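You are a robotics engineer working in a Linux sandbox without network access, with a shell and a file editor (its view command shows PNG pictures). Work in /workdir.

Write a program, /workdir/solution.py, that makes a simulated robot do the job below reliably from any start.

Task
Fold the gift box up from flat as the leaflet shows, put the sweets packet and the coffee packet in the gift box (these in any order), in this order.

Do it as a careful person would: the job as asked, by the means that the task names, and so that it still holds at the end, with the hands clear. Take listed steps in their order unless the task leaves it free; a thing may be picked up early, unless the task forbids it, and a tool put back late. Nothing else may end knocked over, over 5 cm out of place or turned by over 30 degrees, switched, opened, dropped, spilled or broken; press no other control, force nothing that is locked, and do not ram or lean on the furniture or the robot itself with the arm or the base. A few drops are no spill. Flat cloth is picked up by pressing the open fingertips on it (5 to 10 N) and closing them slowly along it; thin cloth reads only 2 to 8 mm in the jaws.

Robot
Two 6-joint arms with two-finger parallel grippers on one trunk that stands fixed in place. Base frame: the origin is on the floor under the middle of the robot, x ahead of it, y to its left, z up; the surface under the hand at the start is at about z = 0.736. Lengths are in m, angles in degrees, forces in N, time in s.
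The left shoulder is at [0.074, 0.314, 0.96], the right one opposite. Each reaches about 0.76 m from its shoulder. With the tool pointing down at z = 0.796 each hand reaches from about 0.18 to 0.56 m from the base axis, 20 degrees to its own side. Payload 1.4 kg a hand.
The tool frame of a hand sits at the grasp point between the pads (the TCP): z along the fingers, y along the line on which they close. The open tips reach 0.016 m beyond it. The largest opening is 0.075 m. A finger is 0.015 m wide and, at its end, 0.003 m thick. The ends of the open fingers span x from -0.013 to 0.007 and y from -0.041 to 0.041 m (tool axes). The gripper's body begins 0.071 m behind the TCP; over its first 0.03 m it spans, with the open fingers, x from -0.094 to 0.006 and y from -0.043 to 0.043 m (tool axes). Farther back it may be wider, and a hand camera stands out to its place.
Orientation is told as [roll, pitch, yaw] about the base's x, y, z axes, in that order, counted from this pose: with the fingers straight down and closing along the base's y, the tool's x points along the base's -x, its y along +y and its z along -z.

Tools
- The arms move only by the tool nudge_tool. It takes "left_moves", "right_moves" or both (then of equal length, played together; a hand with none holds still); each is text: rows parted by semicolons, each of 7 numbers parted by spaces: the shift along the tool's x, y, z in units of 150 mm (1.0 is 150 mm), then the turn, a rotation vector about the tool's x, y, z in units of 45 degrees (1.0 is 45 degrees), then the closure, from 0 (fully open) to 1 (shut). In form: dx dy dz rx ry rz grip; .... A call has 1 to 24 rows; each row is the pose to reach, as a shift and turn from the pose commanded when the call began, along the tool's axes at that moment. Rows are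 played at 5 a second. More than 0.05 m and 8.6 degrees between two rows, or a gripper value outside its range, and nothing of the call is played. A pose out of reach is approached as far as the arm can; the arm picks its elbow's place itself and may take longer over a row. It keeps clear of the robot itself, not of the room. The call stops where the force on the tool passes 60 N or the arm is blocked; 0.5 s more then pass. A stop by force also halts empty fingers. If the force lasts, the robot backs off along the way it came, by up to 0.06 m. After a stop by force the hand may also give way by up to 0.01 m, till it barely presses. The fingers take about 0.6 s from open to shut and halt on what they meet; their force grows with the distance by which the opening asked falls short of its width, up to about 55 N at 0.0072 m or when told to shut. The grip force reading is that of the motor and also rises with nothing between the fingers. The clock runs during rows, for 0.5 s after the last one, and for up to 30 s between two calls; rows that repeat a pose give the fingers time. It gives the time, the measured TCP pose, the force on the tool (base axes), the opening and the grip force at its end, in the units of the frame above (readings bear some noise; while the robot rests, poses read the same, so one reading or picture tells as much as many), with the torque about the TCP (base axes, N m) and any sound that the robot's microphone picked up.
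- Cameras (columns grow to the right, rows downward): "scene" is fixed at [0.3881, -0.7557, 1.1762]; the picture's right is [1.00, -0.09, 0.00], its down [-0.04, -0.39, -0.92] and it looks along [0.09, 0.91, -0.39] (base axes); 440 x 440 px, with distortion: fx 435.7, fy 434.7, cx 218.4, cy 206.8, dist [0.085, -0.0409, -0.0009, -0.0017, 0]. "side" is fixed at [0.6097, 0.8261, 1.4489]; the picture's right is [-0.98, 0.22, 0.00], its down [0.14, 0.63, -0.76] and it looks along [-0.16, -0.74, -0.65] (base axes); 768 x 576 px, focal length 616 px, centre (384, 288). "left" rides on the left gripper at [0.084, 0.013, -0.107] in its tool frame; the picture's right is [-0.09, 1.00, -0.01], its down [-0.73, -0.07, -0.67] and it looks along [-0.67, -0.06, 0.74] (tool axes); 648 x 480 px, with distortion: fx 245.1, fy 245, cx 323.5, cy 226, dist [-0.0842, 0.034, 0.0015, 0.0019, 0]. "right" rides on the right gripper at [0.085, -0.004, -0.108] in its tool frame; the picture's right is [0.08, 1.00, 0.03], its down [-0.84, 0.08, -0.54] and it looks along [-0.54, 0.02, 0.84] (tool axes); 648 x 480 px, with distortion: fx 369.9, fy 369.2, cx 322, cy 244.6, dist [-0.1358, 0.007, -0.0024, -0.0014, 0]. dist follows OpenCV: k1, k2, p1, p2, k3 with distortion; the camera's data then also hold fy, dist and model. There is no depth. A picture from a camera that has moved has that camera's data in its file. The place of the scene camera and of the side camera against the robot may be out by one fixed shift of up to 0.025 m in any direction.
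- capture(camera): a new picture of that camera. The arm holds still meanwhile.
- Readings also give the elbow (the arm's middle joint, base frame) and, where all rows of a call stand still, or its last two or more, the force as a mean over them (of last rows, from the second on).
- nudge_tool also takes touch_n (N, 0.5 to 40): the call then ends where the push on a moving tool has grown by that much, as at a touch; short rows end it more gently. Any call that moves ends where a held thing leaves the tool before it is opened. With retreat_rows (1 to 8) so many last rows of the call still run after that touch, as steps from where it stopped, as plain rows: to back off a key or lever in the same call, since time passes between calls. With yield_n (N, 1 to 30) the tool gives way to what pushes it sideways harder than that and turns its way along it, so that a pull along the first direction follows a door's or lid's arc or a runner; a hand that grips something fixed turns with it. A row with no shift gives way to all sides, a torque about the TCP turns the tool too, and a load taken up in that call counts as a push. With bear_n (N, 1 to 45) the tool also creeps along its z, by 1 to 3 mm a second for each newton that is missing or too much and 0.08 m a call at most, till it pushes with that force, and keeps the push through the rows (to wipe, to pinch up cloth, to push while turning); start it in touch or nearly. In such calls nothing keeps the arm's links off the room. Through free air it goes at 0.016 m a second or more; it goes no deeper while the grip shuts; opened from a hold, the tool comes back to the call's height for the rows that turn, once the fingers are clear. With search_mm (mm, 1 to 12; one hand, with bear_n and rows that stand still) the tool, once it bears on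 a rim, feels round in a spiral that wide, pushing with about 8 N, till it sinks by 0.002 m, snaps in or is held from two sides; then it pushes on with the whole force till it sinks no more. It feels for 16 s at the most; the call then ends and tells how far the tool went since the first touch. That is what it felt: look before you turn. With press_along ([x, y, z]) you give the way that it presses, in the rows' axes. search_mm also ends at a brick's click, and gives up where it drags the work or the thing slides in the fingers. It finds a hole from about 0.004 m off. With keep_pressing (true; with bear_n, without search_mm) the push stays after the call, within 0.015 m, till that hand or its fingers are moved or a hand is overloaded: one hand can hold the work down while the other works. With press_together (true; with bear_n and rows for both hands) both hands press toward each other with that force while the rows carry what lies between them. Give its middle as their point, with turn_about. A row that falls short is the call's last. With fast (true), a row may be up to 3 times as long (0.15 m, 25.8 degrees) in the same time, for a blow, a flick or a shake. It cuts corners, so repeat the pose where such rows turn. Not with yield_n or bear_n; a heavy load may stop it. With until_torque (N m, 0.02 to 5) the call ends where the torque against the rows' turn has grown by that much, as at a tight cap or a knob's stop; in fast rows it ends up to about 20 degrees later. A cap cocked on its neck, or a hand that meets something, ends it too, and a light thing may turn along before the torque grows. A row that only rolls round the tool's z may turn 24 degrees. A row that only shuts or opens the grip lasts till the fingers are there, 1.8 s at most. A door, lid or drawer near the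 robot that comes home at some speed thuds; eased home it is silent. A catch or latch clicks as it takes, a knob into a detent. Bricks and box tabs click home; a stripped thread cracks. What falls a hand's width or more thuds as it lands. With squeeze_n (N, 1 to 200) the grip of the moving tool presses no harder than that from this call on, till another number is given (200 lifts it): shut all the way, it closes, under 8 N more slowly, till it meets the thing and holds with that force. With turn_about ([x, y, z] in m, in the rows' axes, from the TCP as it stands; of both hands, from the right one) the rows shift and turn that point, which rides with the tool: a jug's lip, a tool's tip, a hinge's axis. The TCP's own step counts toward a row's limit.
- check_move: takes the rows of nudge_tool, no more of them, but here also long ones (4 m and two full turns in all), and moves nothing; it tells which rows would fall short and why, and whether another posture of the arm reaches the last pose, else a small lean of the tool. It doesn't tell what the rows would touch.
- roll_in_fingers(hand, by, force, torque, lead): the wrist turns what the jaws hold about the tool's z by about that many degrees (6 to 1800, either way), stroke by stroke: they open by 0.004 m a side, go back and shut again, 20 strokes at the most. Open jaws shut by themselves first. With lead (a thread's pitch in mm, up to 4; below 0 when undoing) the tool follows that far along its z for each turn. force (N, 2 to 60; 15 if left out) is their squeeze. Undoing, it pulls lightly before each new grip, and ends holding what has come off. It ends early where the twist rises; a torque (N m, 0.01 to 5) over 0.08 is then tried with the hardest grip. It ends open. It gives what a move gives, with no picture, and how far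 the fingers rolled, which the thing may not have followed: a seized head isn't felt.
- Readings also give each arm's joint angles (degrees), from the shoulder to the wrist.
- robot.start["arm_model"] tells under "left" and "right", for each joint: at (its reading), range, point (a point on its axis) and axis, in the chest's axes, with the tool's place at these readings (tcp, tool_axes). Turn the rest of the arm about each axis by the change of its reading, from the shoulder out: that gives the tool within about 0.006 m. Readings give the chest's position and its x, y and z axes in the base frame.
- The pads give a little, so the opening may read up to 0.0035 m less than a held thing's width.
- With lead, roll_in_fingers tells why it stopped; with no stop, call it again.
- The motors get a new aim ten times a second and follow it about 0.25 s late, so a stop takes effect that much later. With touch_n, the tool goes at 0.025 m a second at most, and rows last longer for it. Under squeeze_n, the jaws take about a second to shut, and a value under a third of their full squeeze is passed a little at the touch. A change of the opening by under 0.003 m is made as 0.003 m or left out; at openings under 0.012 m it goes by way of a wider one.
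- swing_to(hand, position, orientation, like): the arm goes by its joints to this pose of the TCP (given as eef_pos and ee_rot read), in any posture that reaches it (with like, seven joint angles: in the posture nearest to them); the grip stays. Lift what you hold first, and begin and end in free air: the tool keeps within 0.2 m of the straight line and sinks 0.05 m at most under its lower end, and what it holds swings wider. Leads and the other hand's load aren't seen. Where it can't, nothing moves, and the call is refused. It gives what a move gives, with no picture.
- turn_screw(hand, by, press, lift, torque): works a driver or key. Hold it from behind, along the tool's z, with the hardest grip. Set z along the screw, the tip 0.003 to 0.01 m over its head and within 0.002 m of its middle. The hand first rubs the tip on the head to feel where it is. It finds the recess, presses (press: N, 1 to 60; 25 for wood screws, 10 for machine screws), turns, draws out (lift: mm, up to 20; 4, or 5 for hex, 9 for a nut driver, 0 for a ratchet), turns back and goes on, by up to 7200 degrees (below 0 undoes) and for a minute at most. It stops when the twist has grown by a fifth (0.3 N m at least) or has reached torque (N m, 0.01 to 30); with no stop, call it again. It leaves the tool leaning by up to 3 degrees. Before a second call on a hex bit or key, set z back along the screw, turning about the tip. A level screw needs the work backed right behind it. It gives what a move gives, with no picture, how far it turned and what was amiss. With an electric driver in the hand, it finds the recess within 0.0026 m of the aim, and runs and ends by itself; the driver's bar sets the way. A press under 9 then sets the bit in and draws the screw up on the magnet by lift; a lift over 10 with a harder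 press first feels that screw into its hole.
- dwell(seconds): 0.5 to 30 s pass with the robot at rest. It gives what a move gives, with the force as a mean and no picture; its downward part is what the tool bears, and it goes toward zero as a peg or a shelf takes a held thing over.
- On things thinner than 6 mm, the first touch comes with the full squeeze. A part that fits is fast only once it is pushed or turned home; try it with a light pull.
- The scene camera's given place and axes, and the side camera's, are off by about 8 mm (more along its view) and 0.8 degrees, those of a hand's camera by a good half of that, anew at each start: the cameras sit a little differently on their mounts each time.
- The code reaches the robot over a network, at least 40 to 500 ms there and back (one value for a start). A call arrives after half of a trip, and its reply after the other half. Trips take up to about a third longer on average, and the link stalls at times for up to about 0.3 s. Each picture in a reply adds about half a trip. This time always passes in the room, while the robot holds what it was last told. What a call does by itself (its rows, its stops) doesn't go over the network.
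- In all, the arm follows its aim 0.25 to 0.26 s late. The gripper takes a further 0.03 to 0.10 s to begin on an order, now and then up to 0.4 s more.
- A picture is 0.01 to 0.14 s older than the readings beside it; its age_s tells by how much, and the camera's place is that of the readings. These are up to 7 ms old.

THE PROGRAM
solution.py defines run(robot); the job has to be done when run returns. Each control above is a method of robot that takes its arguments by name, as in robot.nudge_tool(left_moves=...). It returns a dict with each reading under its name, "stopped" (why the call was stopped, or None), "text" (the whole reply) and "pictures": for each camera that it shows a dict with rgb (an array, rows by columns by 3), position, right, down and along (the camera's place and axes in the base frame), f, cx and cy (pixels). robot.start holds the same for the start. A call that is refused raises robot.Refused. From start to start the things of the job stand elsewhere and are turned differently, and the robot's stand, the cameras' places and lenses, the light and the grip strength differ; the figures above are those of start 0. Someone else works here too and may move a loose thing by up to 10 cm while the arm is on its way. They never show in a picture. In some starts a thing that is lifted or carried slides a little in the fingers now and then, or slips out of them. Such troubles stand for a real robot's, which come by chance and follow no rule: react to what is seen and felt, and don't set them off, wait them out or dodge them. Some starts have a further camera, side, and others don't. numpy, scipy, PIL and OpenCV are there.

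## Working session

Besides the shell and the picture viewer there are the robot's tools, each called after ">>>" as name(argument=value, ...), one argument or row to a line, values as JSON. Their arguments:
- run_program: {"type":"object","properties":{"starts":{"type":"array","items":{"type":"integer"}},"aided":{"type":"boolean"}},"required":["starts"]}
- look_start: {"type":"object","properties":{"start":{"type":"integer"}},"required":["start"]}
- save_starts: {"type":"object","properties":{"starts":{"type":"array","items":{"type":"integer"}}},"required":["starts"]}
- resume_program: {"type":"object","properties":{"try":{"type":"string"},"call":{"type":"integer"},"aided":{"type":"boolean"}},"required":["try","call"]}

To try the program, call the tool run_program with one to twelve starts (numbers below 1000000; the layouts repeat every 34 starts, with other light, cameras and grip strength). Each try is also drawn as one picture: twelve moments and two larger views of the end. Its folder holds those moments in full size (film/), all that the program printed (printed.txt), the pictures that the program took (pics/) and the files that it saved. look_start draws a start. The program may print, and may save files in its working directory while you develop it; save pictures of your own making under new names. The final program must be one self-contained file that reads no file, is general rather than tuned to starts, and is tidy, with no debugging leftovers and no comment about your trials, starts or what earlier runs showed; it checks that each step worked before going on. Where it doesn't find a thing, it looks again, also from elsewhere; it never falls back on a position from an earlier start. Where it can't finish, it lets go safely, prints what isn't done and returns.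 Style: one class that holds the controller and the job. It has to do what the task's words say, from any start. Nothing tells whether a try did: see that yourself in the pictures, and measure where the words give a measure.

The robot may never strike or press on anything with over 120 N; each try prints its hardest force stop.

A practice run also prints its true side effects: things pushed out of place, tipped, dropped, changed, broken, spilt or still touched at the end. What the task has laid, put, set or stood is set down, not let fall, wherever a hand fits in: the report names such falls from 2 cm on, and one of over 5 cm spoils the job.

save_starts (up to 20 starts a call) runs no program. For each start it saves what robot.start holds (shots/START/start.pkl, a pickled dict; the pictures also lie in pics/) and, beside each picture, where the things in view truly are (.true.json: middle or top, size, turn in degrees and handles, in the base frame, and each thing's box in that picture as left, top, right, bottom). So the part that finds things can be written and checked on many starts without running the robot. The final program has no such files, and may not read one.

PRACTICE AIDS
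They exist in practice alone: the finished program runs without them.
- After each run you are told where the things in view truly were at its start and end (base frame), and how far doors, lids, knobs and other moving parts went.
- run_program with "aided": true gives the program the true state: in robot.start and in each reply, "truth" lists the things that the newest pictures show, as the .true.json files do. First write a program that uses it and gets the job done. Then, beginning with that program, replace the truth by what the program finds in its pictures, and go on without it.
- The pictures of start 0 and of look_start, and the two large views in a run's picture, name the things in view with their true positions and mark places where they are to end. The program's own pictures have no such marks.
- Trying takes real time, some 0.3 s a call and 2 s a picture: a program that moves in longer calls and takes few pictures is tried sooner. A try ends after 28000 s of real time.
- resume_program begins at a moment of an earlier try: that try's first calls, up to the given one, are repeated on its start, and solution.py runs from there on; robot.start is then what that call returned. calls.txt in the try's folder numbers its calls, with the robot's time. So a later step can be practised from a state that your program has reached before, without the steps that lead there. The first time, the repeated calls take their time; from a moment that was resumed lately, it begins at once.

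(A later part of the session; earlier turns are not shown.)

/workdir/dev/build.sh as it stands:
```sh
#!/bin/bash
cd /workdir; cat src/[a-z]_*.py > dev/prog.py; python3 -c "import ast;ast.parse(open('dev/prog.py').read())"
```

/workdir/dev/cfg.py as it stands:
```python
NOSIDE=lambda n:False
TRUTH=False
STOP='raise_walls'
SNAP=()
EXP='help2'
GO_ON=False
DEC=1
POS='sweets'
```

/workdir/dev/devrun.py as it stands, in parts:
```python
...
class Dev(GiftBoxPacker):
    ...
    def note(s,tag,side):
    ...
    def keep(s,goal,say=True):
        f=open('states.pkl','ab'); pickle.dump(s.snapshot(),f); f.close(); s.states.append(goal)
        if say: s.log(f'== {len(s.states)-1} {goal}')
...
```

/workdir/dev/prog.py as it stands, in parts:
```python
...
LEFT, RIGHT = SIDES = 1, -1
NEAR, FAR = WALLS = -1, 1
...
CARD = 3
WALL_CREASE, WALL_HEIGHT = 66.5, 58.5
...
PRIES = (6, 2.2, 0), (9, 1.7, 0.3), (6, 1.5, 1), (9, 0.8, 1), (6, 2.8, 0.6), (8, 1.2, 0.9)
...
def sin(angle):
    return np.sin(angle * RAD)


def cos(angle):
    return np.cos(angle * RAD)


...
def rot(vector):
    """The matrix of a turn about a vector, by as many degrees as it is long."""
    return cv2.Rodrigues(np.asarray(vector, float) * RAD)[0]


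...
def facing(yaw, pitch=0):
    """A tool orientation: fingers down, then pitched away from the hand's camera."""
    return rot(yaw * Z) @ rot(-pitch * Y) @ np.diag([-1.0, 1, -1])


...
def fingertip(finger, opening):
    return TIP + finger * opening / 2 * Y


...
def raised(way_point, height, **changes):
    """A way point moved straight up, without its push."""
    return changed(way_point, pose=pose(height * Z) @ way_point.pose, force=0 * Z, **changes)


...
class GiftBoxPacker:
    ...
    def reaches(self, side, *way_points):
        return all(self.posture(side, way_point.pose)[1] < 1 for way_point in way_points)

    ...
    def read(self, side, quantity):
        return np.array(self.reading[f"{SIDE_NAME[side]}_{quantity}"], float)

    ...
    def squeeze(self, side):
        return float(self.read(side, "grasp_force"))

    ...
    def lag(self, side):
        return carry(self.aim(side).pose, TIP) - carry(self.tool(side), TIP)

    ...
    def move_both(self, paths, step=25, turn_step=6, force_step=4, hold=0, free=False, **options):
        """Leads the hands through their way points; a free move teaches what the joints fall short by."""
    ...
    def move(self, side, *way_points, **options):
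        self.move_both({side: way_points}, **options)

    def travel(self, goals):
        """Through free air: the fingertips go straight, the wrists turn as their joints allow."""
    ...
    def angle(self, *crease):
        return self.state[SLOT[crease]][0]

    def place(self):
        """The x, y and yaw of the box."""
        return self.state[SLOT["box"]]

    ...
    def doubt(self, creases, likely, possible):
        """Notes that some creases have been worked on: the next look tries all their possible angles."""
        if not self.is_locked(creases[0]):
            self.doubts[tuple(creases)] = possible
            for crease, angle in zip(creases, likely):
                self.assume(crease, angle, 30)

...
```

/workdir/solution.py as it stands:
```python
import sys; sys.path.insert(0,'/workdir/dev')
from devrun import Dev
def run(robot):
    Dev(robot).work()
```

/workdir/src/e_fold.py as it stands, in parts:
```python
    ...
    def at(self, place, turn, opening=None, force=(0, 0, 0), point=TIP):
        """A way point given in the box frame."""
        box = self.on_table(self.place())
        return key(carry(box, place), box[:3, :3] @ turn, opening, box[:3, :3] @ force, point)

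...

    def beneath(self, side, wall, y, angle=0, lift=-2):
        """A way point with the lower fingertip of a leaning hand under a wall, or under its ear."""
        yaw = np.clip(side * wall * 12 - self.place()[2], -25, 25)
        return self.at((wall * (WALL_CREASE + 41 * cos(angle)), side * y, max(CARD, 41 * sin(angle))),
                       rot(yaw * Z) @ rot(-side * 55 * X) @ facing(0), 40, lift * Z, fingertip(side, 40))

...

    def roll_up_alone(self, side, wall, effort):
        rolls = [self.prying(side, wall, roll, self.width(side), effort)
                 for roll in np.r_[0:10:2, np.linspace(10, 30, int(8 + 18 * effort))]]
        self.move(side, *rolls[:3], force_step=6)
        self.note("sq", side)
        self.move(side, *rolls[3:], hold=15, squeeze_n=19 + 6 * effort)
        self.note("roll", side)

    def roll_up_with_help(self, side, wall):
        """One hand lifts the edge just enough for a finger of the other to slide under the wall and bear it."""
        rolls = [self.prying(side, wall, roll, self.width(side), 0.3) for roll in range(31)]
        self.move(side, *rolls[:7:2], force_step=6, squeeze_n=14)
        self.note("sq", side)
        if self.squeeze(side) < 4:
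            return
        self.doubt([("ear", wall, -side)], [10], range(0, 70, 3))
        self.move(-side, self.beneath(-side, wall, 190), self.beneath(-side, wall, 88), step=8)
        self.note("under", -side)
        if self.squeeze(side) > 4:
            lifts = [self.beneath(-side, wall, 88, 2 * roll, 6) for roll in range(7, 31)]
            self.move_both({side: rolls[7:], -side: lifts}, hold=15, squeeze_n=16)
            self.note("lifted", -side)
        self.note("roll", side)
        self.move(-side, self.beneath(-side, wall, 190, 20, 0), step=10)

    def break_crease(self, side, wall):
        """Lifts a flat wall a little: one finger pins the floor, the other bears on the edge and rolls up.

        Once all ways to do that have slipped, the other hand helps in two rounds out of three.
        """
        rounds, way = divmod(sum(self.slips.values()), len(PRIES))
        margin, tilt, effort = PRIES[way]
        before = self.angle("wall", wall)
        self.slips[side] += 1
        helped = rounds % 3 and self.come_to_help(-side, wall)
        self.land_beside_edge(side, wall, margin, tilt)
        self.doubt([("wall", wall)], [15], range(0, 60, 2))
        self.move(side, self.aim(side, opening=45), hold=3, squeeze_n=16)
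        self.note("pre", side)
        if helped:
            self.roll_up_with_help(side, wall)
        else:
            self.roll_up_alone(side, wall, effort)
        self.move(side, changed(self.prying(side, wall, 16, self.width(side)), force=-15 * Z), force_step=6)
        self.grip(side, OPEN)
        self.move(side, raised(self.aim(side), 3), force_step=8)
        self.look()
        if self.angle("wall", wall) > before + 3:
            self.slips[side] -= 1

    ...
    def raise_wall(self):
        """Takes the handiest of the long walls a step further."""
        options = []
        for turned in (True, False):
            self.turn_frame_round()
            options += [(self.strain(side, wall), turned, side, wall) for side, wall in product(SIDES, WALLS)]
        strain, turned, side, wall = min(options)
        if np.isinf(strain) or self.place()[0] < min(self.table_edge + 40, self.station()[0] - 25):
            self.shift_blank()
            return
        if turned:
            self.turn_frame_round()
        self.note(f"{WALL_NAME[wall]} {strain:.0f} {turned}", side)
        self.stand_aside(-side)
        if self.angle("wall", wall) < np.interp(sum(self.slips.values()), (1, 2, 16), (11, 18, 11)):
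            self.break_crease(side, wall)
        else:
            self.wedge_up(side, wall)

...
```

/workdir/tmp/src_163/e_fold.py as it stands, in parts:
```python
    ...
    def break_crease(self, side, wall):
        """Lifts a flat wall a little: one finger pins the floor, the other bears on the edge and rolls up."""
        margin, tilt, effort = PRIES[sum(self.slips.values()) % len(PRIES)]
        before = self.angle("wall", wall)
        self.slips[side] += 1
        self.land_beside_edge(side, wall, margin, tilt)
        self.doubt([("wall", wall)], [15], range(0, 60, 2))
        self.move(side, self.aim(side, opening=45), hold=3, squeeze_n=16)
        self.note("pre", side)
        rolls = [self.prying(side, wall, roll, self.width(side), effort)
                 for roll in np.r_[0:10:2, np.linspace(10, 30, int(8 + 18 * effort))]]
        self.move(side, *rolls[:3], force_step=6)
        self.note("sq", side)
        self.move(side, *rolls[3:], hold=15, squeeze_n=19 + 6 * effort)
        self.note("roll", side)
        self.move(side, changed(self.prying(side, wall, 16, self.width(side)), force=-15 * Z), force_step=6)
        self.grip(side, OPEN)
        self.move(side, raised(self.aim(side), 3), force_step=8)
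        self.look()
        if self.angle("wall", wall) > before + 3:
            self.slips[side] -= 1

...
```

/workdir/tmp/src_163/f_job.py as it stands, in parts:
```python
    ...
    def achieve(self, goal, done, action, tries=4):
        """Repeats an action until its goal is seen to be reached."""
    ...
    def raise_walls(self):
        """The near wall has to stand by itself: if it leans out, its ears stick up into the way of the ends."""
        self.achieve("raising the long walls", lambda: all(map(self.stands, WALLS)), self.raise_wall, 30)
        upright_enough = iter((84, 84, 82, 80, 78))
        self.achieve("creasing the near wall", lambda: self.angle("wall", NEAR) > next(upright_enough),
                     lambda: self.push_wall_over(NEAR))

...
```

```bash
cd /workdir && cat runs/173_start252/log.txt | grep -v "tilt \|slid\|^==\|\[pre" | cut -c1-150
```

```text
resumed 110.6 111.4
cams ['scene', 'side']
  1[far 263 False] 111s m[0,0,0] W[0,0] |l [-14,102,-5] lag[3,-1,5] F[-5,-1,-2] w75 g0.0
  5[sq] 133s m[1,0,0] W[0,10] |l [47,40,-9] lag[8,3,13] F[10,-6,35] w71 g8.4
  6[under] 137s m[-1,3,0] W[0,1] R[0,1] |r [123,-100,2] lag[-12,16,2] F[-6,-8,8] w40 g0.2
  7[roll] 137s m[-1,3,0] W[0,1] R[0,1] |l [38,42,-9] lag[16,-2,14] F[2,0,34] w53 g0.1
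look16 151s q0.91 [392,66,-18] W[0,1] R[0,1] err[-7,3,0] z-2
  9[far 313 False] 151s m[0,0,0] W[0,1] R[0,1] |l [-38,101,-2] lag[0,-1,2] F[7,-1,1] w75 g0.0
  13[sq] 175s m[0,0,0] W[0,9] R[0,1] |l [47,41,-9] lag[9,2,12] F[10,-5,35] w70 g9.0
  14[under] 179s m[-1,3,0] W[0,1] R[0,1] |r [124,-100,2] lag[-12,16,2] F[-9,-9,8] w40 g0.2
  15[roll] 179s m[-1,3,0] W[0,1] R[0,1] |l [37,43,-9] lag[18,-4,14] F[3,0,33] w49 g0.1
look17 193s q0.91 [394,69,-19] W[0,0] err[-7,3,0] z-2
  17[far 361 False] 193s m[0,0,0] W[0,1] R[0,1] |l [-46,100,-5] lag[6,-2,5] F[7,0,0] w75 g0.0
  21[sq] 217s m[0,0,0] W[0,9] R[0,1] |l [47,39,-9] lag[9,4,13] F[10,-4,34] w70 g9.1
  22[under] 222s m[-1,2,0] W[0,5] |r [123,-99,1] lag[-11,15,2] F[-7,-7,7] w40 g0.2
  23[roll] 222s m[-1,2,0] W[0,5] |l [36,40,-9] lag[19,-2,14] F[6,-4,34] w46 g0.1
look18 236s q0.91 [395,73,-21] W[0,1] err[-7,3,0] z-2
  25[near 395 False] 236s m[0,0,0] W[0,1] |r [38,-108,0] lag[1,0,0] F[0,0,-4] w75 g0.0
  29[sq] 258s m[6,-2,1] W[8,1] |r [-51,-49,-7] lag[1,4,11] F[-7,0,36] w73 g8.6
  30[under] 262s m[6,-3,1] W[7,1] L[33,0] |l [-111,95,4] lag[0,-8,-1] F[5,9,1] w40 g0.0
  31[lifted] 272s m[11,-17,-2] W[25,1] L[41,0] |l [-92,93,24] lag[2,-6,12] F[0,4,-12] w40 g3.8
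  32[roll] 272s m[11,-17,-2] W[25,1] L[41,0] |r [-31,-58,-13] lag[-13,21,18] F[-5,-1,34] w44 g0.0
look19 285s q0.91 [396,61,-24] W[10,1] L[23,0] err[-7,2,0] z-2
  34[near 188 False] 285s m[0,0,0] W[11,1] L[22,0] |r [40,-88,-1] lag[-2,-1,1] F[5,3,2] w75 g0.2
  38[sq] 308s m[3,-1,0] W[20,1] L[22,0] |r [-52,-50,-7] lag[3,4,10] F[-6,3,37] w73 g13.9
  39[under] 312s m[4,-8,1] W[17,1] L[28,0] |l [-100,103,4] lag[-12,-10,-1] F[6,5,1] w40 g0.0
  40[lifted] 322s m[8,-19,0] W[40,1] L[40,0] |l [-91,88,33] lag[2,-2,3] F[-1,3,-8] w40 g2.2
  41[roll] 322s m[8,-19,0] W[40,1] L[40,0] |r [-48,-64,-11] lag[4,18,14] F[-4,3,34] w54 g13.2
look20 335s q0.92 [404,43,-25] W[19,1] L[23,0] err[-7,2,0] z-2
  43[near 139 False] 335s m[0,0,0] W[19,1] L[22,0] |r [32,-84,0] lag[-1,-1,1] F[6,3,1] w75 g0.0
  44[down] 346s m[0,0,0] W[19,1] L[22,0] |r [-90,-57,10] lag[4,-5,-2] F[-5,-5,3] w64 g0.2
  45[sq] 348s m[18,-4,-3] W[27,1] L[22,0] |r [-93,-45,17] lag[-13,-10,-10] F[-2,0,10] w26 g19.5
  46[up] 354s m[5,2,1] tilt1 W[79,1] L[22,0] |r [-71,-51,48] lag[-5,-7,-6] F[-2,0,-4] w2 g28.6
  47[114] 359s m[13,-2,1] tilt1 W[111,1] L[15,0|-4,2,1] R[0,1|1,0,0] |r [-41,-53,42] lag[-11,-2,-2] F[-5,-3,6] w2 g57.3
  48[drawn] 365s m[6,0,0] W[87,0] L[16,0|0,1,1] |r [-64,-55,44] lag[-4,-5,-1] F[-6,-2,1] w2 g57.4
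look21 370s q0.96 [399,-50,2] W[60,1] L[18,0] err[-6,1,0] z-2
  50[far 238 False] 370s m[0,0,0] W[61,0] L[16,0|0,1,1] |r [-13,-109,0] lag[0,1,0] F[-7,0,-3] w75 g0.1
  54[sq] 393s m[0,0,0] W[61,7] L[16,0|0,1,1] |r [48,-46,-9] lag[11,1,14] F[10,2,35] w66 g11.9
  55[under] 398s m[-2,-1,0] W[61,0] L[16,0|0,1,1] |l [125,103,5] lag[-18,-15,-1] F[-6,7,8] w40 g0.1
  56[roll] 398s m[-2,-1,0] W[61,0] L[16,0|0,1,1] |r [39,-47,-10] lag[20,3,15] F[6,2,37] w48 g0.0
look22 411s q0.96 [394,-53,7] W[60,0] L[16,0] err[-7,1,0] z-2
  58[far 291 False] 411s m[0,0,0] W[61,0] L[16,0|0,1,1] |r [-13,-103,0] lag[2,-2,0] F[7,1,1] w74 g0.0
  62[sq] 435s m[2,0,0] W[61,8] L[16,0|0,1,1] |r [52,-43,-10] lag[9,-1,14] F[10,3,35] w64 g9.5
  63[under] 439s m[0,-1,1] W[61,7] L[16,0|0,1,1] |l [127,102,4] lag[-18,-16,-1] F[-6,8,7] w40 g0.1
   !! left hand out of reach, approached as far as the arm can: row 4 (row 4: the arm would meet the other arm; short by 0.013 m and 3.0 degrees)
PRINT Setback with raising the long walls: the robot is in its own way
look23 460s q0.93 [280,-70,-6] W[59,0] L[16,0] err[-7,1,0] z-2
find26 sweets [247,363,36] [0.41, 0.04, 0.17] err[-9,3,-1]
find29 coffee [443,-365,0] [0.05, 0.65, 0.29] err[-7,1,-1]
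  65[dragged] 481s m[101,13,-1] W[60,1] L[17,0|0,1,1] |r [109,22,3] lag[29,1,0] F[-9,-2,14] w0 g39.4
look30 487s q0.94 [381,-57,-7] W[59,0] L[16,0] err[-8,1,0] z-2
  67[far 304 False] 487s m[0,0,0] W[60,1] L[17,0|0,1,1] |r [-25,-120,4] lag[0,-1,-4] F[5,1,1] w75 g0.1
  71[sq] 509s m[0,0,0] W[60,8] L[17,0|0,1,1] |r [48,-42,-8] lag[11,-4,13] F[11,1,35] w65 g12.7
  72[under] 514s m[-3,-2,0] W[60,0] L[17,0|0,1,1] |l [127,101,6] lag[-21,-10,-3] F[-5,5,6] w40 g0.1
  73[roll] 514s m[-3,-2,0] W[60,0] L[17,0|0,1,1] |r [38,-44,-9] lag[21,-3,14] F[4,2,35] w45 g0.0
look31 527s q0.94 [375,-62,-3] W[59,0] L[16,0] err[-8,1,0] z-2
  75[far 341 False] 527s m[0,0,0] W[60,0] L[17,0|0,1,1] |r [7,-105,-1] lag[2,-1,1] F[6,1,1] w75 g0.0
  79[sq] 550s m[1,0,0] W[60,8] L[17,0|0,1,1] |r [47,-41,-8] lag[10,-5,13] F[11,1,35] w67 g10.6
  80[under] 554s m[-2,-2,1] W[60,0] L[17,0|0,0,1] |l [126,103,5] lag[-19,-14,-2] F[-5,7,6] w40 g0.1
  81[roll] 554s m[-2,-2,1] W[60,0] L[17,0|0,0,1] |r [37,-42,-9] lag[20,-3,14] F[6,1,35] w46 g0.0
look32 568s q0.95 [370,-67,2] W[59,0] L[16,0] err[-8,2,0] z-2
  83[far 385 False] 568s m[0,0,0] W[60,0] L[17,0|0,0,1] |r [-3,-103,-1] lag[2,-2,1] F[8,1,1] w75 g0.1
  87[sq] 592s m[0,0,0] W[60,7] L[17,0|0,0,1] |r [49,-41,-8] lag[12,-4,13] F[10,3,35] w64 g12.1
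  88[under] 596s m[-2,0,0] W[60,6] L[17,0|0,0,1] |l [127,103,5] lag[-19,-16,-2] F[-6,6,6] w40 g0.1
   !! left hand out of reach, approached as far as the arm can: row 4 (row 4: the arm would meet the other arm; short by 0.012 m and 3.0 degrees)
PRINT Setback with raising the long walls: the robot is in its own way
look33 617s q0.91 [285,-85,-18] W[58,1] L[17,0] err[-8,2,0] z-1
find36 sweets [246,362,36] [0.51, 0.04, 0.17] err[-10,2,-1]
find39 coffee [443,-365,0] [0.04, 0.66, 0.28] err[-7,1,-1]
  90[dragged] 637s m[92,26,-1] W[59,0] L[17,0|0,0,1] |r [86,55,3] lag[35,7,0] F[-9,-4,14] w0 g43.7
look40 643s q0.92 [377,-60,-19] W[59,0] L[17,0] err[-8,1,0] z-2
  92[far 433 False] 643s m[0,0,0] W[59,0] L[17,0|0,0,1] |r [4,-127,1] lag[1,-2,-1] F[6,2,2] w75 g0.0
  96[sq] 664s m[0,0,0] W[59,8] L[17,0|0,0,1] |r [45,-45,-7] lag[9,-4,12] F[10,1,34] w69 g10.6
  97[under] 668s m[-4,-2,0] W[59,0] L[17,0|0,0,1] |l [127,104,8] lag[-23,-8,-5] F[9,-1,0] w40 g0.0
  98[roll] 668s m[-4,-2,0] W[59,0] L[17,0|0,0,1] |r [38,-48,-8] lag[17,-3,12] F[6,0,34] w58 g0.1
look41 682s q0.91 [375,-64,-19] W[59,0] L[16,0] err[-8,1,0] z-2
  100[far 474 False] 682s m[0,0,0] W[59,0] L[17,0|0,0,1] |r [34,-101,0] lag[2,0,-1] F[7,1,2] w75 g0.0
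  104[sq] 704s m[0,0,0] W[59,7] L[17,0|0,0,1] |r [48,-44,-7] lag[10,-4,12] F[10,0,34] w66 g11.5
  105[under] 709s m[-4,-3,0] W[59,0] L[17,0|0,0,1] |l [126,102,8] lag[-21,-6,-5] F[6,2,1] w40 g0.1
  106[roll] 709s m[-4,-3,0] W[59,0] L[17,0|0,0,1] |r [37,-48,-8] lag[22,-4,13] F[5,1,35] w46 g0.1
look42 722s q0.93 [370,-68,-18] W[58,0] L[17,0] err[-8,1,0] z-2
  108[far 514 False] 722s m[0,0,0] W[59,0] L[17,0|0,0,1] |r [34,-102,0] lag[2,0,-1] F[5,2,1] w74 g0.0
  112[sq] 744s m[1,-1,0] W[59,8] L[17,0|0,0,1] |r [52,-43,-7] lag[8,-4,11] F[10,0,34] w63 g8.4
  113[under] 749s m[-3,-3,0] W[59,0] L[17,0|0,0,1] |l [127,101,9] lag[-21,-6,-6] F[9,1,0] w40 g0.1
  114[roll] 749s m[-3,-3,0] W[59,0] L[17,0|0,0,1] |r [42,-47,-8] lag[19,-3,12] F[5,0,36] w45 g0.0
look43 762s q0.92 [366,-71,-17] W[58,0] L[17,0] err[-8,1,0] z-2
GAVE UP 'dev limit'
time 762 real 748 cpu 39
```

```bash
cd /workdir && python3 - <<'E'
p='src/e_fold.py'; s=open(p).read()
def rep(a,b):
    global s
    assert s.count(a)==1,a
    s=s.replace(a,b)
a=s.index('    def beneath(self'); b=s.index('    def roll_up_alone')
s=s[:a]+'''    def beneath(self, side, wall, y, angle=0, lift=0, drift=0):
        """A way point with the lower fingertip of a leaning hand under a wall, or under its ear."""
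        yaw = np.clip(-side * 12 - self.place()[2], -25, 25) if wall == NEAR else 0
        return self.at((wall * (WALL_CREASE + 44 * cos(angle)) - drift, side * y, max(CARD, 44 * sin(angle))),
                       rot(yaw * Z) @ rot(-side * 55 * X) @ facing(0), 42, lift * Z, fingertip(side, 42))

    def needs_help(self):
        """When all ways to pry have slipped twice, they are tried twice with the other hand's help."""
        return sum(self.slips.values()) // (2 * len(PRIES)) % 2 == 1

    def come_to_help(self, side, wall):
        """Slides a fingertip over the table to just beyond a wall's ear, and tells whether the hand reaches there."""
        start = self.beneath(side, wall, 215)
        if not self.reaches(side, start, self.beneath(side, wall, 100, 30)):
            return False
        self.travel({side: raised(start, 60)})
        self.move(side, raised(start, 12), step=10, free=True)
        self.move(side, start, self.beneath(side, wall, 182), step=6)
        return True

'''+s[b:]
a=s.index('        self.move(side, *rolls[:7:2]'); b=s.index('    def break_crease')
s=s[:a]+'''        self.move(side, *rolls[:7:2], force_step=6)
        self.note("sq", side)
        if self.squeeze(side) < 4:
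            return
        self.doubt([("ear", wall, -side)], [10], range(0, 70, 3))
        drift = -self.lag(-side) @ rot(self.place()[2] * Z) @ X
        self.move(-side, self.beneath(-side, wall, 98, drift=drift), step=8)
        self.note(f"under {drift:.0f}", -side)
        if self.squeeze(side) > 4:
            lifts = [self.beneath(-side, wall, 98, 2 * roll, 5, drift / 2) for roll in range(7, 31)]
            self.move_both({side: rolls[7:], -side: lifts}, hold=15, squeeze_n=19)
            self.note("lifted", -side)
        self.note("roll", side)
        self.move(-side, self.beneath(-side, wall, 190, 20), step=10)

'''+s[b:]
rep('''rolls up.

        Once all ways to do that have slipped, the other hand helps in two rounds out of three.
        """
        rounds, way = divmod(sum(self.slips.values()), len(PRIES))
        margin, tilt, effort = PRIES[way]
        before = self.angle("wall", wall)
        self.slips[side] += 1
        helped = rounds % 3 and self.come_to_help(-side, wall)
''','''rolls up."""
        margin, tilt, effort = PRIES[sum(self.slips.values()) % len(PRIES)]
        before, needs_help = self.angle("wall", wall), self.needs_help()
        self.slips[side] += 1
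        helped = needs_help and self.come_to_help(-side, wall)
''')
rep('''        if self.angle("wall", wall) < np.interp(sum(self.slips.values()), (1, 2, 16), (11, 18, 11)):
''','''        steep_enough = 17 if self.needs_help() else np.interp(sum(self.slips.values()), (1, 2, 16), (11, 18, 11))
        if self.angle("wall", wall) < steep_enough:
''')
open(p,'w').write(s)
p='src/f_job.py'; s=open(p).read(); rep('self.raise_wall, 30)','self.raise_wall, 45)'); open(p,'w').write(s)
E
cat >> dev/exp.py <<'E'
def help3(s):
    s.slips={LEFT:6,RIGHT:6}
    s.achieve("raising the long walls", lambda: all(map(s.stands, WALLS)), s.raise_wall, 9)
    s.keep('end')
E
sed -i "s/^EXP=.*/EXP='help3'/" dev/cfg.py; dev/build.sh
```

```text
(no output)
```

>>> resume_program(
  try="166_start252",
  call=87,
  aided=true,
)

```text
start 252: the program ran to its end; ended at 539 s after 210 calls; force stops 0; side effects: none; picture: runs/174_start252/film.png
truly, at the start (base frame, m): gift box middle [0.437, 0.045, 0.75], turned -106.0 degrees; sweets packet middle [0.256, 0.36, 0.763], turned -143.0 degrees; gift box inside top [0.441, 0.044, 0.752], turned -106.0 degrees; coffee packet middle [0.495, -0.343, 0.766], turned -29.0 degrees; gift box left front ear middle [0.383, 0.201, 0.75], turned to 0.0 degrees (shut 90.0, open 0.0); gift box front wall middle [0.345, 0.071, 0.75], turned to 0.0 degrees (shut 90.0, open 0.0); gift box left outer wall middle [0.474, 0.178, 0.75], turned to 0.0 degrees (shut 90.0, open 0.0); gift box left wall top middle [0.483, 0.209, 0.75], turned to 0.0 degrees (shut 90.0, open 0.0); gift box left inner wall middle [0.492, 0.24, 0.75], turned to 0.0 degrees (shut 90.0, open 0.0); gift box left back ear middle [0.564, 0.15, 0.75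], turned to 0.0 degrees (shut 90.0, open 0.0); gift box right front ear middle [0.31, -0.059, 0.75], turned to 0.0 degrees (shut 90.0, open 0.0); gift box back wall middle [0.529, 0.02, 0.75], turned to 0.0 degrees (shut 90.0, open 0.0); gift box right outer wall middle [0.4, -0.087, 0.75], turned to 0.0 degrees (shut 90.0, open 0.0); gift box right inner wall middle [0.383, -0.149, 0.75], turned to 0.0 degrees (shut 90.0, open 0.0); gift box right wall top middle [0.391, -0.118, 0.75], turned to 0.0 degrees (shut 90.0, open 0.0); gift box right back ear middle [0.492, -0.11, 0.75], turned to 0.0 degrees (shut 90.0, open 0.0)
truly, at the end (base frame, m): gift box middle [0.431, 0.036, 0.75], turned -111.0 degrees; sweets packet middle [0.256, 0.36, 0.763], turned -143.0 degrees; gift box inside top [0.435, 0.035, 0.752], turned -111.0 degrees; coffee packet middle [0.45, -0.366, 0.766], turned 1.0 degrees; gift box left front ear middle [0.396, 0.167, 0.789], turned to 80.4 degrees (shut 90.0, open 0.0); gift box right back ear middle [0.472, -0.123, 0.754], turned to 4.3 degrees (shut 90.0, open 0.0); gift box right wall top middle [0.371, -0.123, 0.751], turned to -0.0 degrees (shut 90.0, open 0.0); gift box right inner wall middle [0.36, -0.153, 0.751], turned to -0.0 degrees (shut 90.0, open 0.0); gift box left inner wall middle [0.502, 0.225, 0.751], turned to -0.0 degrees (shut 90.0, open 0.0); gift box right outer wall middle [0.383, -0.093, 0.751], turned to 0.6 degrees (shut 90.0, open 0.0); gift box left wall top middle [0.49, 0.195, 0.751], turned to -0.0 degrees (shut 90.0, open 0.0); gift box left outer wall middle [0.479, 0.165, 0.751], turned to 0.5 degrees (shut 90.0, open 0.0); gift box right front ear middle [0.298, -0.058, 0.762], turned to 0.0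 degrees (shut 90.0, open 0.0); gift box left back ear middle [0.566, 0.129, 0.752], turned to 0.0 degrees (shut 90.0, open 0.0); gift box back wall middle [0.52, 0.002, 0.752], turned to 2.8 degrees (shut 90.0, open 0.0); gift box front wall middle [0.344, 0.069, 0.763], turned to 25.6 degrees (shut 90.0, open 0.0)
truly, parts that move: gift box left front ear turns from 90 (shut) to 0 (open) degrees: 0 at the start, 0 to 148.2 on the way, 80.4 at the end; gift box front wall turns from 90 (shut) to 0 (open) degrees: 0 at the start, 0 to 48.7 on the way, 25.6 at the end; gift box left outer wall turns from 90 (shut) to 0 (open) degrees: 0 at the start, 0 to 1 on the way, 0.5 at the end; gift box left wall top turns from 90 (shut) to 0 (open) degrees: 0 at the start, 0 to 0 on the way, -0 at the end; gift box left inner wall turns from 90 (shut) to 0 (open) degrees: 0 at the start, 0 to 0 on the way, -0 at the end; gift box left back ear turns from 90 (shut) to 0 (open) degrees: 0 at the start, 0 to 0 on the way, 0 at the end; gift box right front ear turns from 90 (shut) to 0 (open) degrees: 0 at the start, 0 to 0.1 on the way, 0 at the end; gift box back wall turns from 90 (shut) to 0 (open) degrees: 0 at the start, 0 to 9.4 on the way, 2.8 at the end
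```

```bash
cd /workdir && cat runs/174_start252/log.txt | grep -v "tilt \|slid\|^== .* rais\|\[pre\|^find" | cut -c1-150
```

```text
resumed 110.6 111.4
cams ['scene', 'side']
  1[far 398 False] 111s m[0,0,0] W[0,0] |l [-14,102,-5] lag[3,-1,5] F[-5,-1,-2] w75 g0.0
  5[sq] 135s m[1,0,0] W[0,9] |l [47,41,-9] lag[8,2,13] F[10,-5,36] w71 g14.1
  6[under 5] 139s m[-1,3,-1] W[0,0] R[0,1] |r [114,-96,5] lag[-9,0,-2] F[-6,-2,4] w42 g0.2
  7[roll] 139s m[-1,3,-1] W[0,0] R[0,1] |l [34,42,-9] lag[19,-3,14] F[4,-3,36] w46 g0.1
look16 152s q0.91 [392,65,-17] W[0,0] err[-6,3,0] z-2
  9[far 447 False] 152s m[0,0,0] W[0,0] |l [-35,105,-2] lag[0,-2,2] F[7,-1,1] w75 g0.1
  13[sq] 178s m[0,0,0] W[0,8] |l [51,41,-9] lag[8,2,13] F[9,-5,34] w66 g12.5
  14[under 3] 182s m[-1,2,-1] W[0,0] R[0,1] |r [114,-95,6] lag[-7,-1,-3] F[-5,-2,4] w42 g0.0
  15[roll] 182s m[-1,2,-1] W[0,0] R[0,1] |l [40,41,-9] lag[18,-3,15] F[5,-3,36] w46 g0.1
look17 196s q0.91 [392,66,-18] W[0,0] R[0,1] err[-7,3,0] z-2
  17[far 493 False] 196s m[0,0,0] W[0,0] |l [-36,103,-1] lag[-1,-1,1] F[8,-1,1] w75 g0.0
  21[sq] 222s m[0,1,0] W[0,9] |l [46,40,-9] lag[8,2,13] F[10,-5,35] w72 g10.7
  22[under 4] 225s m[-2,3,0] W[0,0] R[0,1] |r [114,-98,5] lag[-7,2,-2] F[-6,-3,4] w42 g0.1
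  23[roll] 225s m[-2,3,0] W[0,0] R[0,1] |l [39,41,-9] lag[14,-1,14] F[4,-3,35] w58 g0.0
look18 238s q0.92 [396,68,-19] W[0,0] R[0,1] err[-8,3,0] z-2
  25[near 510 False] 238s m[0,0,0] W[0,0] |r [30,-107,0] lag[0,0,0] F[0,0,-3] w75 g0.0
  29[sq] 263s m[5,-1,1] W[8,0] |r [-51,-48,-7] lag[1,3,11] F[-6,0,36] w73 g9.5
  30[under 3] 266s m[5,-3,2] W[3,0] L[31,0] |l [-113,102,5] lag[-2,-3,-2] F[5,7,-1] w42 g0.1
  31[roll] 266s m[5,-3,2] W[3,0] L[31,0] |r [-40,-49,-8] lag[-9,9,12] F[-2,0,37] w46 g0.0
look19 279s q0.91 [394,66,-19] W[3,0] L[13,0] R[0,1] err[-7,2,0] z-2
  33[far 544 False] 279s m[0,0,0] W[1,0] L[12,0] |l [-34,112,-2] lag[-3,-2,1] F[7,1,2] w74 g0.1
  37[sq] 305s m[1,0,0] W[1,9] L[12,0] |l [51,43,-9] lag[8,0,13] F[9,-4,33] w66 g10.9
  38[under 3] 308s m[-1,1,0] W[1,8] L[12,0] R[0,5] |r [124,-102,4] lag[-14,9,-1] F[-4,-4,3] w42 g0.2
  39[lifted] 317s m[-3,5,-2] W[1,2] L[12,0] R[0,4] |r [96,-89,55] lag[-11,-5,-17] F[7,0,-4] w42 g0.0
  40[roll] 317s m[-3,5,-2] W[1,2] L[12,0] R[0,4] |l [48,42,-10] lag[10,-2,14] F[1,0,26] w44 g0.1
look20 330s q0.92 [400,68,-20] W[2,2] L[13,0] R[0,3] err[-6,3,0] z-2
  42[near 547 False] 330s m[0,0,0] W[1,2] L[12,0] R[0,4] |r [30,-109,-1] lag[2,1,1] F[0,0,-4] w75 g0.0
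  46[sq] 355s m[3,0,1] W[8,2] L[12,0] R[0,4] |r [-54,-48,-7] lag[4,3,11] F[-8,0,37] w73 g10.0
  47[under 4] 358s m[3,0,1] W[9,2] L[28,0] R[0,4] |l [-110,108,5] lag[-7,-8,-2] F[6,7,0] w42 g0.1
  48[lifted] 368s m[7,-10,-1] W[6,3] L[96,0] R[0,4] |l [-85,95,50] lag[-4,4,-12] F[-6,-1,2] w42 g0.2
  49[roll] 368s m[7,-10,-1] W[6,3] L[96,0] R[0,4] |r [-50,-77,-14] lag[10,30,16] F[-4,1,33] w44 g0.1
look21 382s q0.92 [405,59,-21] W[7,3] L[53,0] R[0,3] err[-7,2,0] z-2
  51[near 323 False] 382s m[0,0,0] W[6,3] L[53,0] R[0,4] |r [32,-93,-2] lag[-2,-2,2] F[6,4,1] w75 g0.1
  55[sq] 406s m[2,-1,0] W[15,3] L[53,0] R[0,4] |r [-53,-49,-7] lag[3,3,10] F[-7,1,37] w73 g13.9
  56[under 3] 409s m[2,-1,0] W[15,3] L[127,0] R[0,4] |l [-105,113,5] lag[-13,-11,-2] F[8,13,6] w42 g0.0
  57[lifted] 419s m[4,-6,1] W[6,3] L[101,0] R[0,4] |l [-85,93,51] lag[-4,6,-13] F[-3,1,-4] w42 g0.0
  58[roll] 419s m[4,-6,1] W[6,3] L[101,0] R[0,4] |r [-52,-61,-14] lag[7,15,17] F[-6,1,34] w45 g0.1
look22 432s q0.92 [409,54,-21] W[6,3] L[74,0] R[0,3] err[-7,2,0] z-2
  60[near 544 False] 432s m[0,0,0] W[6,3] L[74,0] R[0,4] |r [33,-98,-3] lag[-1,-2,3] F[8,3,2] w75 g0.1
  64[sq] 457s m[4,-1,1] W[15,3] L[74,0] R[0,4] |r [-61,-50,-7] lag[3,4,10] F[-7,1,37] w64 g13.4
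  65[under 4] 460s m[4,-1,1] W[16,3] L[130,0] R[0,4] |l [-106,112,5] lag[-12,-10,-2] F[7,5,0] w42 g0.0
  66[lifted] 469s m[6,-7,1] W[38,3] L[106,0] R[0,4] |l [-83,94,51] lag[-6,5,-13] F[-4,0,2] w42 g0.0
  67[roll] 469s m[6,-7,1] W[38,3] L[106,0] R[0,4] |r [-58,-55,-9] lag[3,10,13] F[-6,2,35] w54 g15.9
look23 483s q0.93 [419,45,-20] W[15,3] L[76,0] R[0,3] err[-6,2,0] z-2
  69[near 295 False] 483s m[0,0,0] W[14,3] L[76,0|1,0,0] R[0,4|1,0,0] |r [26,-96,-1] lag[-1,-1,2] F[7,4,1] w75 g0.0
  73[sq] 508s m[4,-1,1] W[23,3] L[76,0|1,0,0] R[0,4|1,0,0] |r [-59,-50,-7] lag[2,5,11] F[-5,1,38] w65 g11.2
  74[under 2] 511s m[4,-1,1] W[23,3] L[148,0|1,0,0] R[0,4|1,0,0] |l [-109,106,5] lag[-6,-6,-2] F[6,10,4] w42 g0.0
  75[lifted] 521s m[5,-6,0] W[49,3] L[80,0|1,0,0] R[0,4|1,0,0] |l [-98,95,36] lag[8,0,2] F[-6,1,-5] w42 g1.5
  76[roll] 521s m[5,-6,0] W[49,3] L[80,0|1,0,0] R[0,4|1,0,0] |r [-58,-54,-10] lag[3,9,13] F[-2,6,34] w52 g16.3
look24 535s q0.93 [424,38,-21] W[25,3] L[80,0] R[0,3] err[-7,2,0] z-2
GAVE UP raising the long walls did not succeed
time 539 real 483 cpu 18
```

```bash
cd /workdir && python3 - <<'E'
p='src/e_fold.py'; s=open(p).read()
def rep(a,b):
    global s
    assert s.count(a)==1,a
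    s=s.replace(a,b)
rep('angle=0, lift=0, drift=0','angle=0, lift=-2, drift=0')
rep('self.beneath(-side, wall, 190, 20)','self.beneath(-side, wall, 190, 20, 0)')
rep('''        drift = -self.lag(-side) @ rot(self.place()[2] * Z) @ X
        self.move(-side, self.beneath(-side, wall, 98, drift=drift), step=8)''','''        drift, y = -self.lag(-side) @ rot(self.place()[2] * Z) @ X, 88 if wall == NEAR else 98
        self.move(-side, self.beneath(-side, wall, 178, drift=drift), self.beneath(-side, wall, y, drift=drift), step=6)''')
rep('self.beneath(-side, wall, 98, 2 * roll, 5, drift / 2)','self.beneath(-side, wall, y, 1.8 * roll, 5)')
open(p,'w').write(s)
E
dev/build.sh
```

```text
(no output)
```

>>> resume_program(
  try="166_start252",
  call=87,
  aided=true,
)

```text
start 252: the program ran to its end; ended at 526 s after 204 calls; force stops 0; side effects: none; picture: runs/175_start252/film.png
truly, at the start (base frame, m): gift box middle [0.437, 0.045, 0.75], turned -106.0 degrees; sweets packet middle [0.256, 0.36, 0.763], turned -143.0 degrees; gift box inside top [0.441, 0.044, 0.752], turned -106.0 degrees; coffee packet middle [0.495, -0.343, 0.766], turned -29.0 degrees; gift box left front ear middle [0.383, 0.201, 0.75], turned to 0.0 degrees (shut 90.0, open 0.0); gift box front wall middle [0.345, 0.071, 0.75], turned to 0.0 degrees (shut 90.0, open 0.0); gift box left outer wall middle [0.474, 0.178, 0.75], turned to 0.0 degrees (shut 90.0, open 0.0); gift box left wall top middle [0.483, 0.209, 0.75], turned to 0.0 degrees (shut 90.0, open 0.0); gift box left inner wall middle [0.492, 0.24, 0.75], turned to 0.0 degrees (shut 90.0, open 0.0); gift box left back ear middle [0.564, 0.15, 0.75], turned to 0.0 degrees (shut 90.0, open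 0.0); gift box right front ear middle [0.31, -0.059, 0.75], turned to 0.0 degrees (shut 90.0, open 0.0); gift box back wall middle [0.529, 0.02, 0.75], turned to 0.0 degrees (shut 90.0, open 0.0); gift box right outer wall middle [0.4, -0.087, 0.75], turned to 0.0 degrees (shut 90.0, open 0.0); gift box right inner wall middle [0.383, -0.149, 0.75], turned to 0.0 degrees (shut 90.0, open 0.0); gift box right wall top middle [0.391, -0.118, 0.75], turned to 0.0 degrees (shut 90.0, open 0.0); gift box right back ear middle [0.492, -0.11, 0.75], turned to 0.0 degrees (shut 90.0, open 0.0)
truly, at the end (base frame, m): gift box middle [0.426, 0.034, 0.75], turned -116.0 degrees; sweets packet middle [0.256, 0.36, 0.763], turned -143.0 degrees; gift box inside top [0.429, 0.032, 0.752], turned -116.0 degrees; coffee packet middle [0.45, -0.366, 0.766], turned 1.0 degrees; gift box left front ear middle [0.41, 0.19, 0.775], turned to 20.6 degrees (shut 90.0, open 0.0); gift box right back ear middle [0.451, -0.128, 0.751], turned to 0.2 degrees (shut 90.0, open 0.0); gift box right wall top middle [0.351, -0.118, 0.751], turned to -0.0 degrees (shut 90.0, open 0.0); gift box right inner wall middle [0.337, -0.147, 0.751], turned to -0.0 degrees (shut 90.0, open 0.0); gift box right outer wall middle [0.365, -0.089, 0.75], turned to 0.3 degrees (shut 90.0, open 0.0); gift box left inner wall middle [0.515, 0.215, 0.751], turned to -0.0 degrees (shut 90.0, open 0.0); gift box left wall top middle [0.501, 0.187, 0.751], turned to -0.0 degrees (shut 90.0, open 0.0); gift box left outer wall middle [0.486, 0.157, 0.75], turned to 0.3 degrees (shut 90.0, open 0.0); gift box right front ear middle [0.287, -0.048, 0.767], turned to 0.2 degrees (shut 90.0, open 0.0); gift box back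 wall middle [0.512, -0.008, 0.751], turned to 0.4 degrees (shut 90.0, open 0.0); gift box front wall middle [0.345, 0.074, 0.767], turned to 35.6 degrees (shut 90.0, open 0.0); gift box left back ear middle [0.57, 0.113, 0.75], turned to -0.0 degrees (shut 90.0, open 0.0)
truly, parts that move: gift box left front ear turns from 90 (shut) to 0 (open) degrees: 0 at the start, 0 to 40.1 on the way, 20.6 at the end; gift box front wall turns from 90 (shut) to 0 (open) degrees: 0 at the start, 0 to 65 on the way, 35.6 at the end; gift box left outer wall turns from 90 (shut) to 0 (open) degrees: 0 at the start, 0 to 1.8 on the way, 0.3 at the end; gift box left wall top turns from 90 (shut) to 0 (open) degrees: 0 at the start, 0 to 0 on the way, -0 at the end; gift box left inner wall turns from 90 (shut) to 0 (open) degrees: 0 at the start, 0 to 0 on the way, -0 at the end; gift box left back ear turns from 90 (shut) to 0 (open) degrees: 0 at the start, 0 to 0 on the way, -0 at the end; gift box right front ear turns from 90 (shut) to 0 (open) degrees: 0 at the start, 0 to 0.2 on the way, 0.2 at the end; gift box back wall turns from 90 (shut) to 0 (open) degrees: 0 at the start, 0 to 9.7 on the way, 0.4 at the end
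```

```bash
cd /workdir && cp tmp/cand_163.py solution.py; cat runs/175_start252/log.txt | grep -v "tilt \|slid\|^== .* rais\|\[pre\|^find" | cut -c1-150
```

```text
resumed 110.6 111.4
cams ['scene', 'side']
  1[far 398 False] 111s m[0,0,0] W[0,0] |l [-14,102,-5] lag[3,-1,5] F[-5,-1,-2] w75 g0.0
  5[sq] 135s m[1,0,0] W[0,9] |l [49,40,-9] lag[9,3,13] F[10,-5,35] w68 g11.5
  6[under 9] 139s m[-2,3,-1] W[0,0] |r [121,-104,2] lag[-16,11,1] F[-5,-7,5] w42 g0.0
  7[roll] 139s m[-2,3,-1] W[0,0] |l [38,41,-9] lag[18,-1,14] F[4,-1,34] w47 g0.0
look16 153s q0.91 [390,66,-18] W[0,0] R[0,1] err[-7,3,0] z-2
  9[far 447 False] 153s m[0,0,0] W[0,0] |l [-36,101,-2] lag[0,-1,2] F[7,-1,0] w75 g0.0
  13[sq] 178s m[-1,1,0] W[0,10] |l [44,41,-8] lag[8,1,12] F[9,-4,34] w73 g10.1
  14[under 9] 182s m[-3,3,-1] W[0,0] |r [120,-104,2] lag[-16,12,1] F[-4,-6,5] w42 g0.0
  15[roll] 182s m[-3,3,-1] W[0,0] |l [31,42,-9] lag[20,-4,14] F[3,-1,36] w46 g0.1
look17 196s q0.91 [391,69,-21] W[0,0] R[0,1] err[-7,3,0] z-2
  17[far 499 False] 196s m[0,0,0] W[0,0] |l [-37,102,1] lag[-2,-1,-1] F[6,-1,1] w75 g0.0
  21[sq] 221s m[0,0,0] W[0,9] |l [47,40,-9] lag[9,2,13] F[8,-5,34] w70 g11.8
  22[under 9] 225s m[-2,3,-1] W[0,0] |r [121,-104,2] lag[-16,12,1] F[-6,-7,5] w42 g0.5
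  23[roll] 225s m[-2,3,-1] W[0,0] |l [33,41,-9] lag[20,-5,15] F[4,-2,34] w44 g0.2
look18 239s q0.91 [393,73,-24] W[0,0] err[-7,3,0] z-2
  25[near 551 False] 239s m[0,0,0] W[0,0] |r [47,-107,-1] lag[-2,1,0] F[-1,-2,-4] w75 g0.0
  29[sq] 264s m[6,-1,1] W[8,0] |r [-51,-48,-7] lag[0,4,11] F[-7,1,36] w73 g14.7
  30[under 2] 268s m[6,-3,2] W[5,0] L[32,0] |l [-112,98,5] lag[-4,-8,-2] F[6,9,2] w42 g0.2
  31[roll] 268s m[6,-3,2] W[5,0] L[32,0] |r [-40,-49,-8] lag[-8,10,12] F[0,4,37] w48 g0.0
look19 282s q0.91 [391,71,-23] W[2,0] L[14,0] err[-7,2,0] z-2
  33[far 549 False] 282s m[0,0,0] W[1,0] L[13,0] |l [-43,108,-3] lag[-2,-2,2] F[6,1,1] w75 g0.0
  37[sq] 308s m[1,-1,0] W[1,9] L[13,0] |l [51,40,-9] lag[8,3,13] F[8,-5,34] w67 g10.9
  38[under 10] 312s m[-1,3,-1] W[1,1] L[13,0] R[0,1] |r [121,-103,2] lag[-16,12,1] F[-4,-7,6] w42 g0.0
  39[roll] 312s m[-1,3,-1] W[1,1] L[13,0] R[0,1] |l [43,41,-10] lag[15,-2,14] F[5,-3,35] w48 g0.0
look20 326s q0.91 [391,77,-26] W[2,0] L[13,0] R[0,1] err[-7,3,0] z-2
  41[far 598 False] 326s m[0,0,0] W[1,0] L[13,0] |l [-48,94,-1] lag[-1,-1,1] F[8,0,1] w75 g0.1
  45[sq] 352s m[0,0,0] W[1,0] L[13,0] |l [47,39,-9] lag[14,-1,14] F[6,-5,36] w51 g0.1
look21 364s q0.90 [393,77,-26] W[2,1] L[13,0] R[0,1] err[-8,3,0] z-2
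  47[near 612 False] 364s m[0,0,0] W[1,0] L[13,0] |r [49,-102,0] lag[-1,2,-1] F[-7,-3,-2] w75 g0.1
  51[sq] 388s m[6,-2,1] W[7,0] L[13,0] |r [-66,-52,-7] lag[1,8,11] F[-8,-1,37] w55 g13.6
  52[under 3] 392s m[6,-2,1] W[8,0] L[31,0] |l [-114,97,5] lag[-4,-8,-2] F[6,9,2] w42 g0.0
  53[lifted] 402s m[13,-19,1] W[28,0] L[39,0] |l [-96,91,29] lag[1,-4,6] F[-2,4,-10] w43 g2.7
  54[roll] 402s m[13,-19,1] W[28,0] L[39,0] |r [-50,-64,-7] lag[-7,25,12] F[-6,0,37] w54 g17.6
look22 416s q0.91 [407,61,-26] W[11,1] L[20,0] R[0,1] err[-7,2,0] z-2
  56[near 337 False] 416s m[0,0,0] W[10,0] L[20,0|1,0,0] R[0,0|1,0,0] |r [30,-88,-3] lag[-3,-1,3] F[7,4,1] w75 g0.1
  60[sq] 441s m[5,-2,1] W[18,0] L[20,0] |r [-63,-49,-7] lag[2,3,11] F[-8,0,37] w58 g10.4
  61[under 1] 446s m[5,-2,1] W[18,0] L[30,0] |l [-107,101,4] lag[-9,-9,-1] F[6,8,2] w42 g0.1
  62[lifted] 455s m[10,-20,1] W[40,0] L[39,0] |l [-96,87,36] lag[3,0,-1] F[0,2,-7] w42 g1.4
  63[roll] 455s m[10,-20,1] W[40,0] L[39,0] |r [-49,-63,-9] lag[-3,21,13] F[-6,1,37] w53 g17.5
look23 470s q0.91 [414,44,-27] W[15,1] L[22,0] R[0,1] err[-7,2,0] z-2
  65[near 291 False] 470s m[0,0,0] W[16,0] L[21,0] R[0,0|1,0,0] |r [36,-83,-2] lag[-2,-1,2] F[7,3,1] w75 g0.0
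  69[sq] 494s m[6,-3,1] W[27,0] L[20,0] |r [-60,-50,-8] lag[0,6,11] F[-6,0,37] w55 g9.6
  70[under 1] 498s m[7,-8,1] W[28,0] L[21,0] |l [-107,106,4] lag[-12,-14,-1] F[7,8,2] w42 g0.1
   !! stopped in row 24 (right hand): the held thing left the tool; the commanded pose is now the measured one
  71[lifted] 508s m[7,-8,0] W[64,0] L[37,0] |l [-94,84,43] lag[3,2,-8] F[0,2,-5] w42 g0.3
  72[roll] 508s m[7,-8,0] W[64,0] L[37,0] |r [-52,-54,-12] lag[-5,14,16] F[-6,1,38] w45 g0.1
look24 522s q0.92 [419,36,-26] W[35,0] L[21,0] R[0,1] err[-7,2,0] z-2
GAVE UP raising the long walls did not succeed
time 526 real 473 cpu 17
```

```bash
cd /workdir && cp tmp/src_163/*.py src/ && cmp solution.py tmp/cand_163.py && echo same && python3 -m py_compile solution.py && wc -l solution.py && grep -nE "open\(|pickle|truth|imwrite|\.save\(|np\.load|^class |^def |^import |^from " solution.py; grep -niE "start [0-9]|trial|earlier run|debug" solution.py
```

```text
same
1650 solution.py
7:import re
8:from itertools import product
9:from types import SimpleNamespace
11:import cv2
12:import numpy as np
13:from scipy.spatial.transform import Rotation
50:def sin(angle):
54:def cos(angle):
58:def tan(angle):
62:def length(vectors):
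66:def unit(vectors):
70:def rot(vector):
75:def rot_vector(turn):
79:def pose(place, turn=np.eye(3)):
85:def pose_from_axes(metres, axes):
90:def inverse(frame):
94:def carry(frame, points):
98:def hinged(point, vector):
104:def difference(first, second):
110:def between(first, second, share):
115:def slide_twists(axes):
119:def turn_twists(points, axes):
123:def wrenches(points, forces):
128:def facing(yaw, pitch=0):
133:def across(side, pitch=20):
138:def fingertip(finger, opening):
142:def key(place, turn, opening=None, force=(0, 0, 0), point=TIP):
148:def changed(original, **changes):
152:def raised(way_point, height, **changes):
157:def packet_points(name, upright=False, count=2):
163:def blank_panels():
193:def rim_points(panels, spacing=7):
207:def estimate_layout(panels):
228:def project(view, camera, points):
241:def sample(image, pixels):
246:def disc(radius):
250:class GiftBoxPacker:
1649:def run(robot):
```

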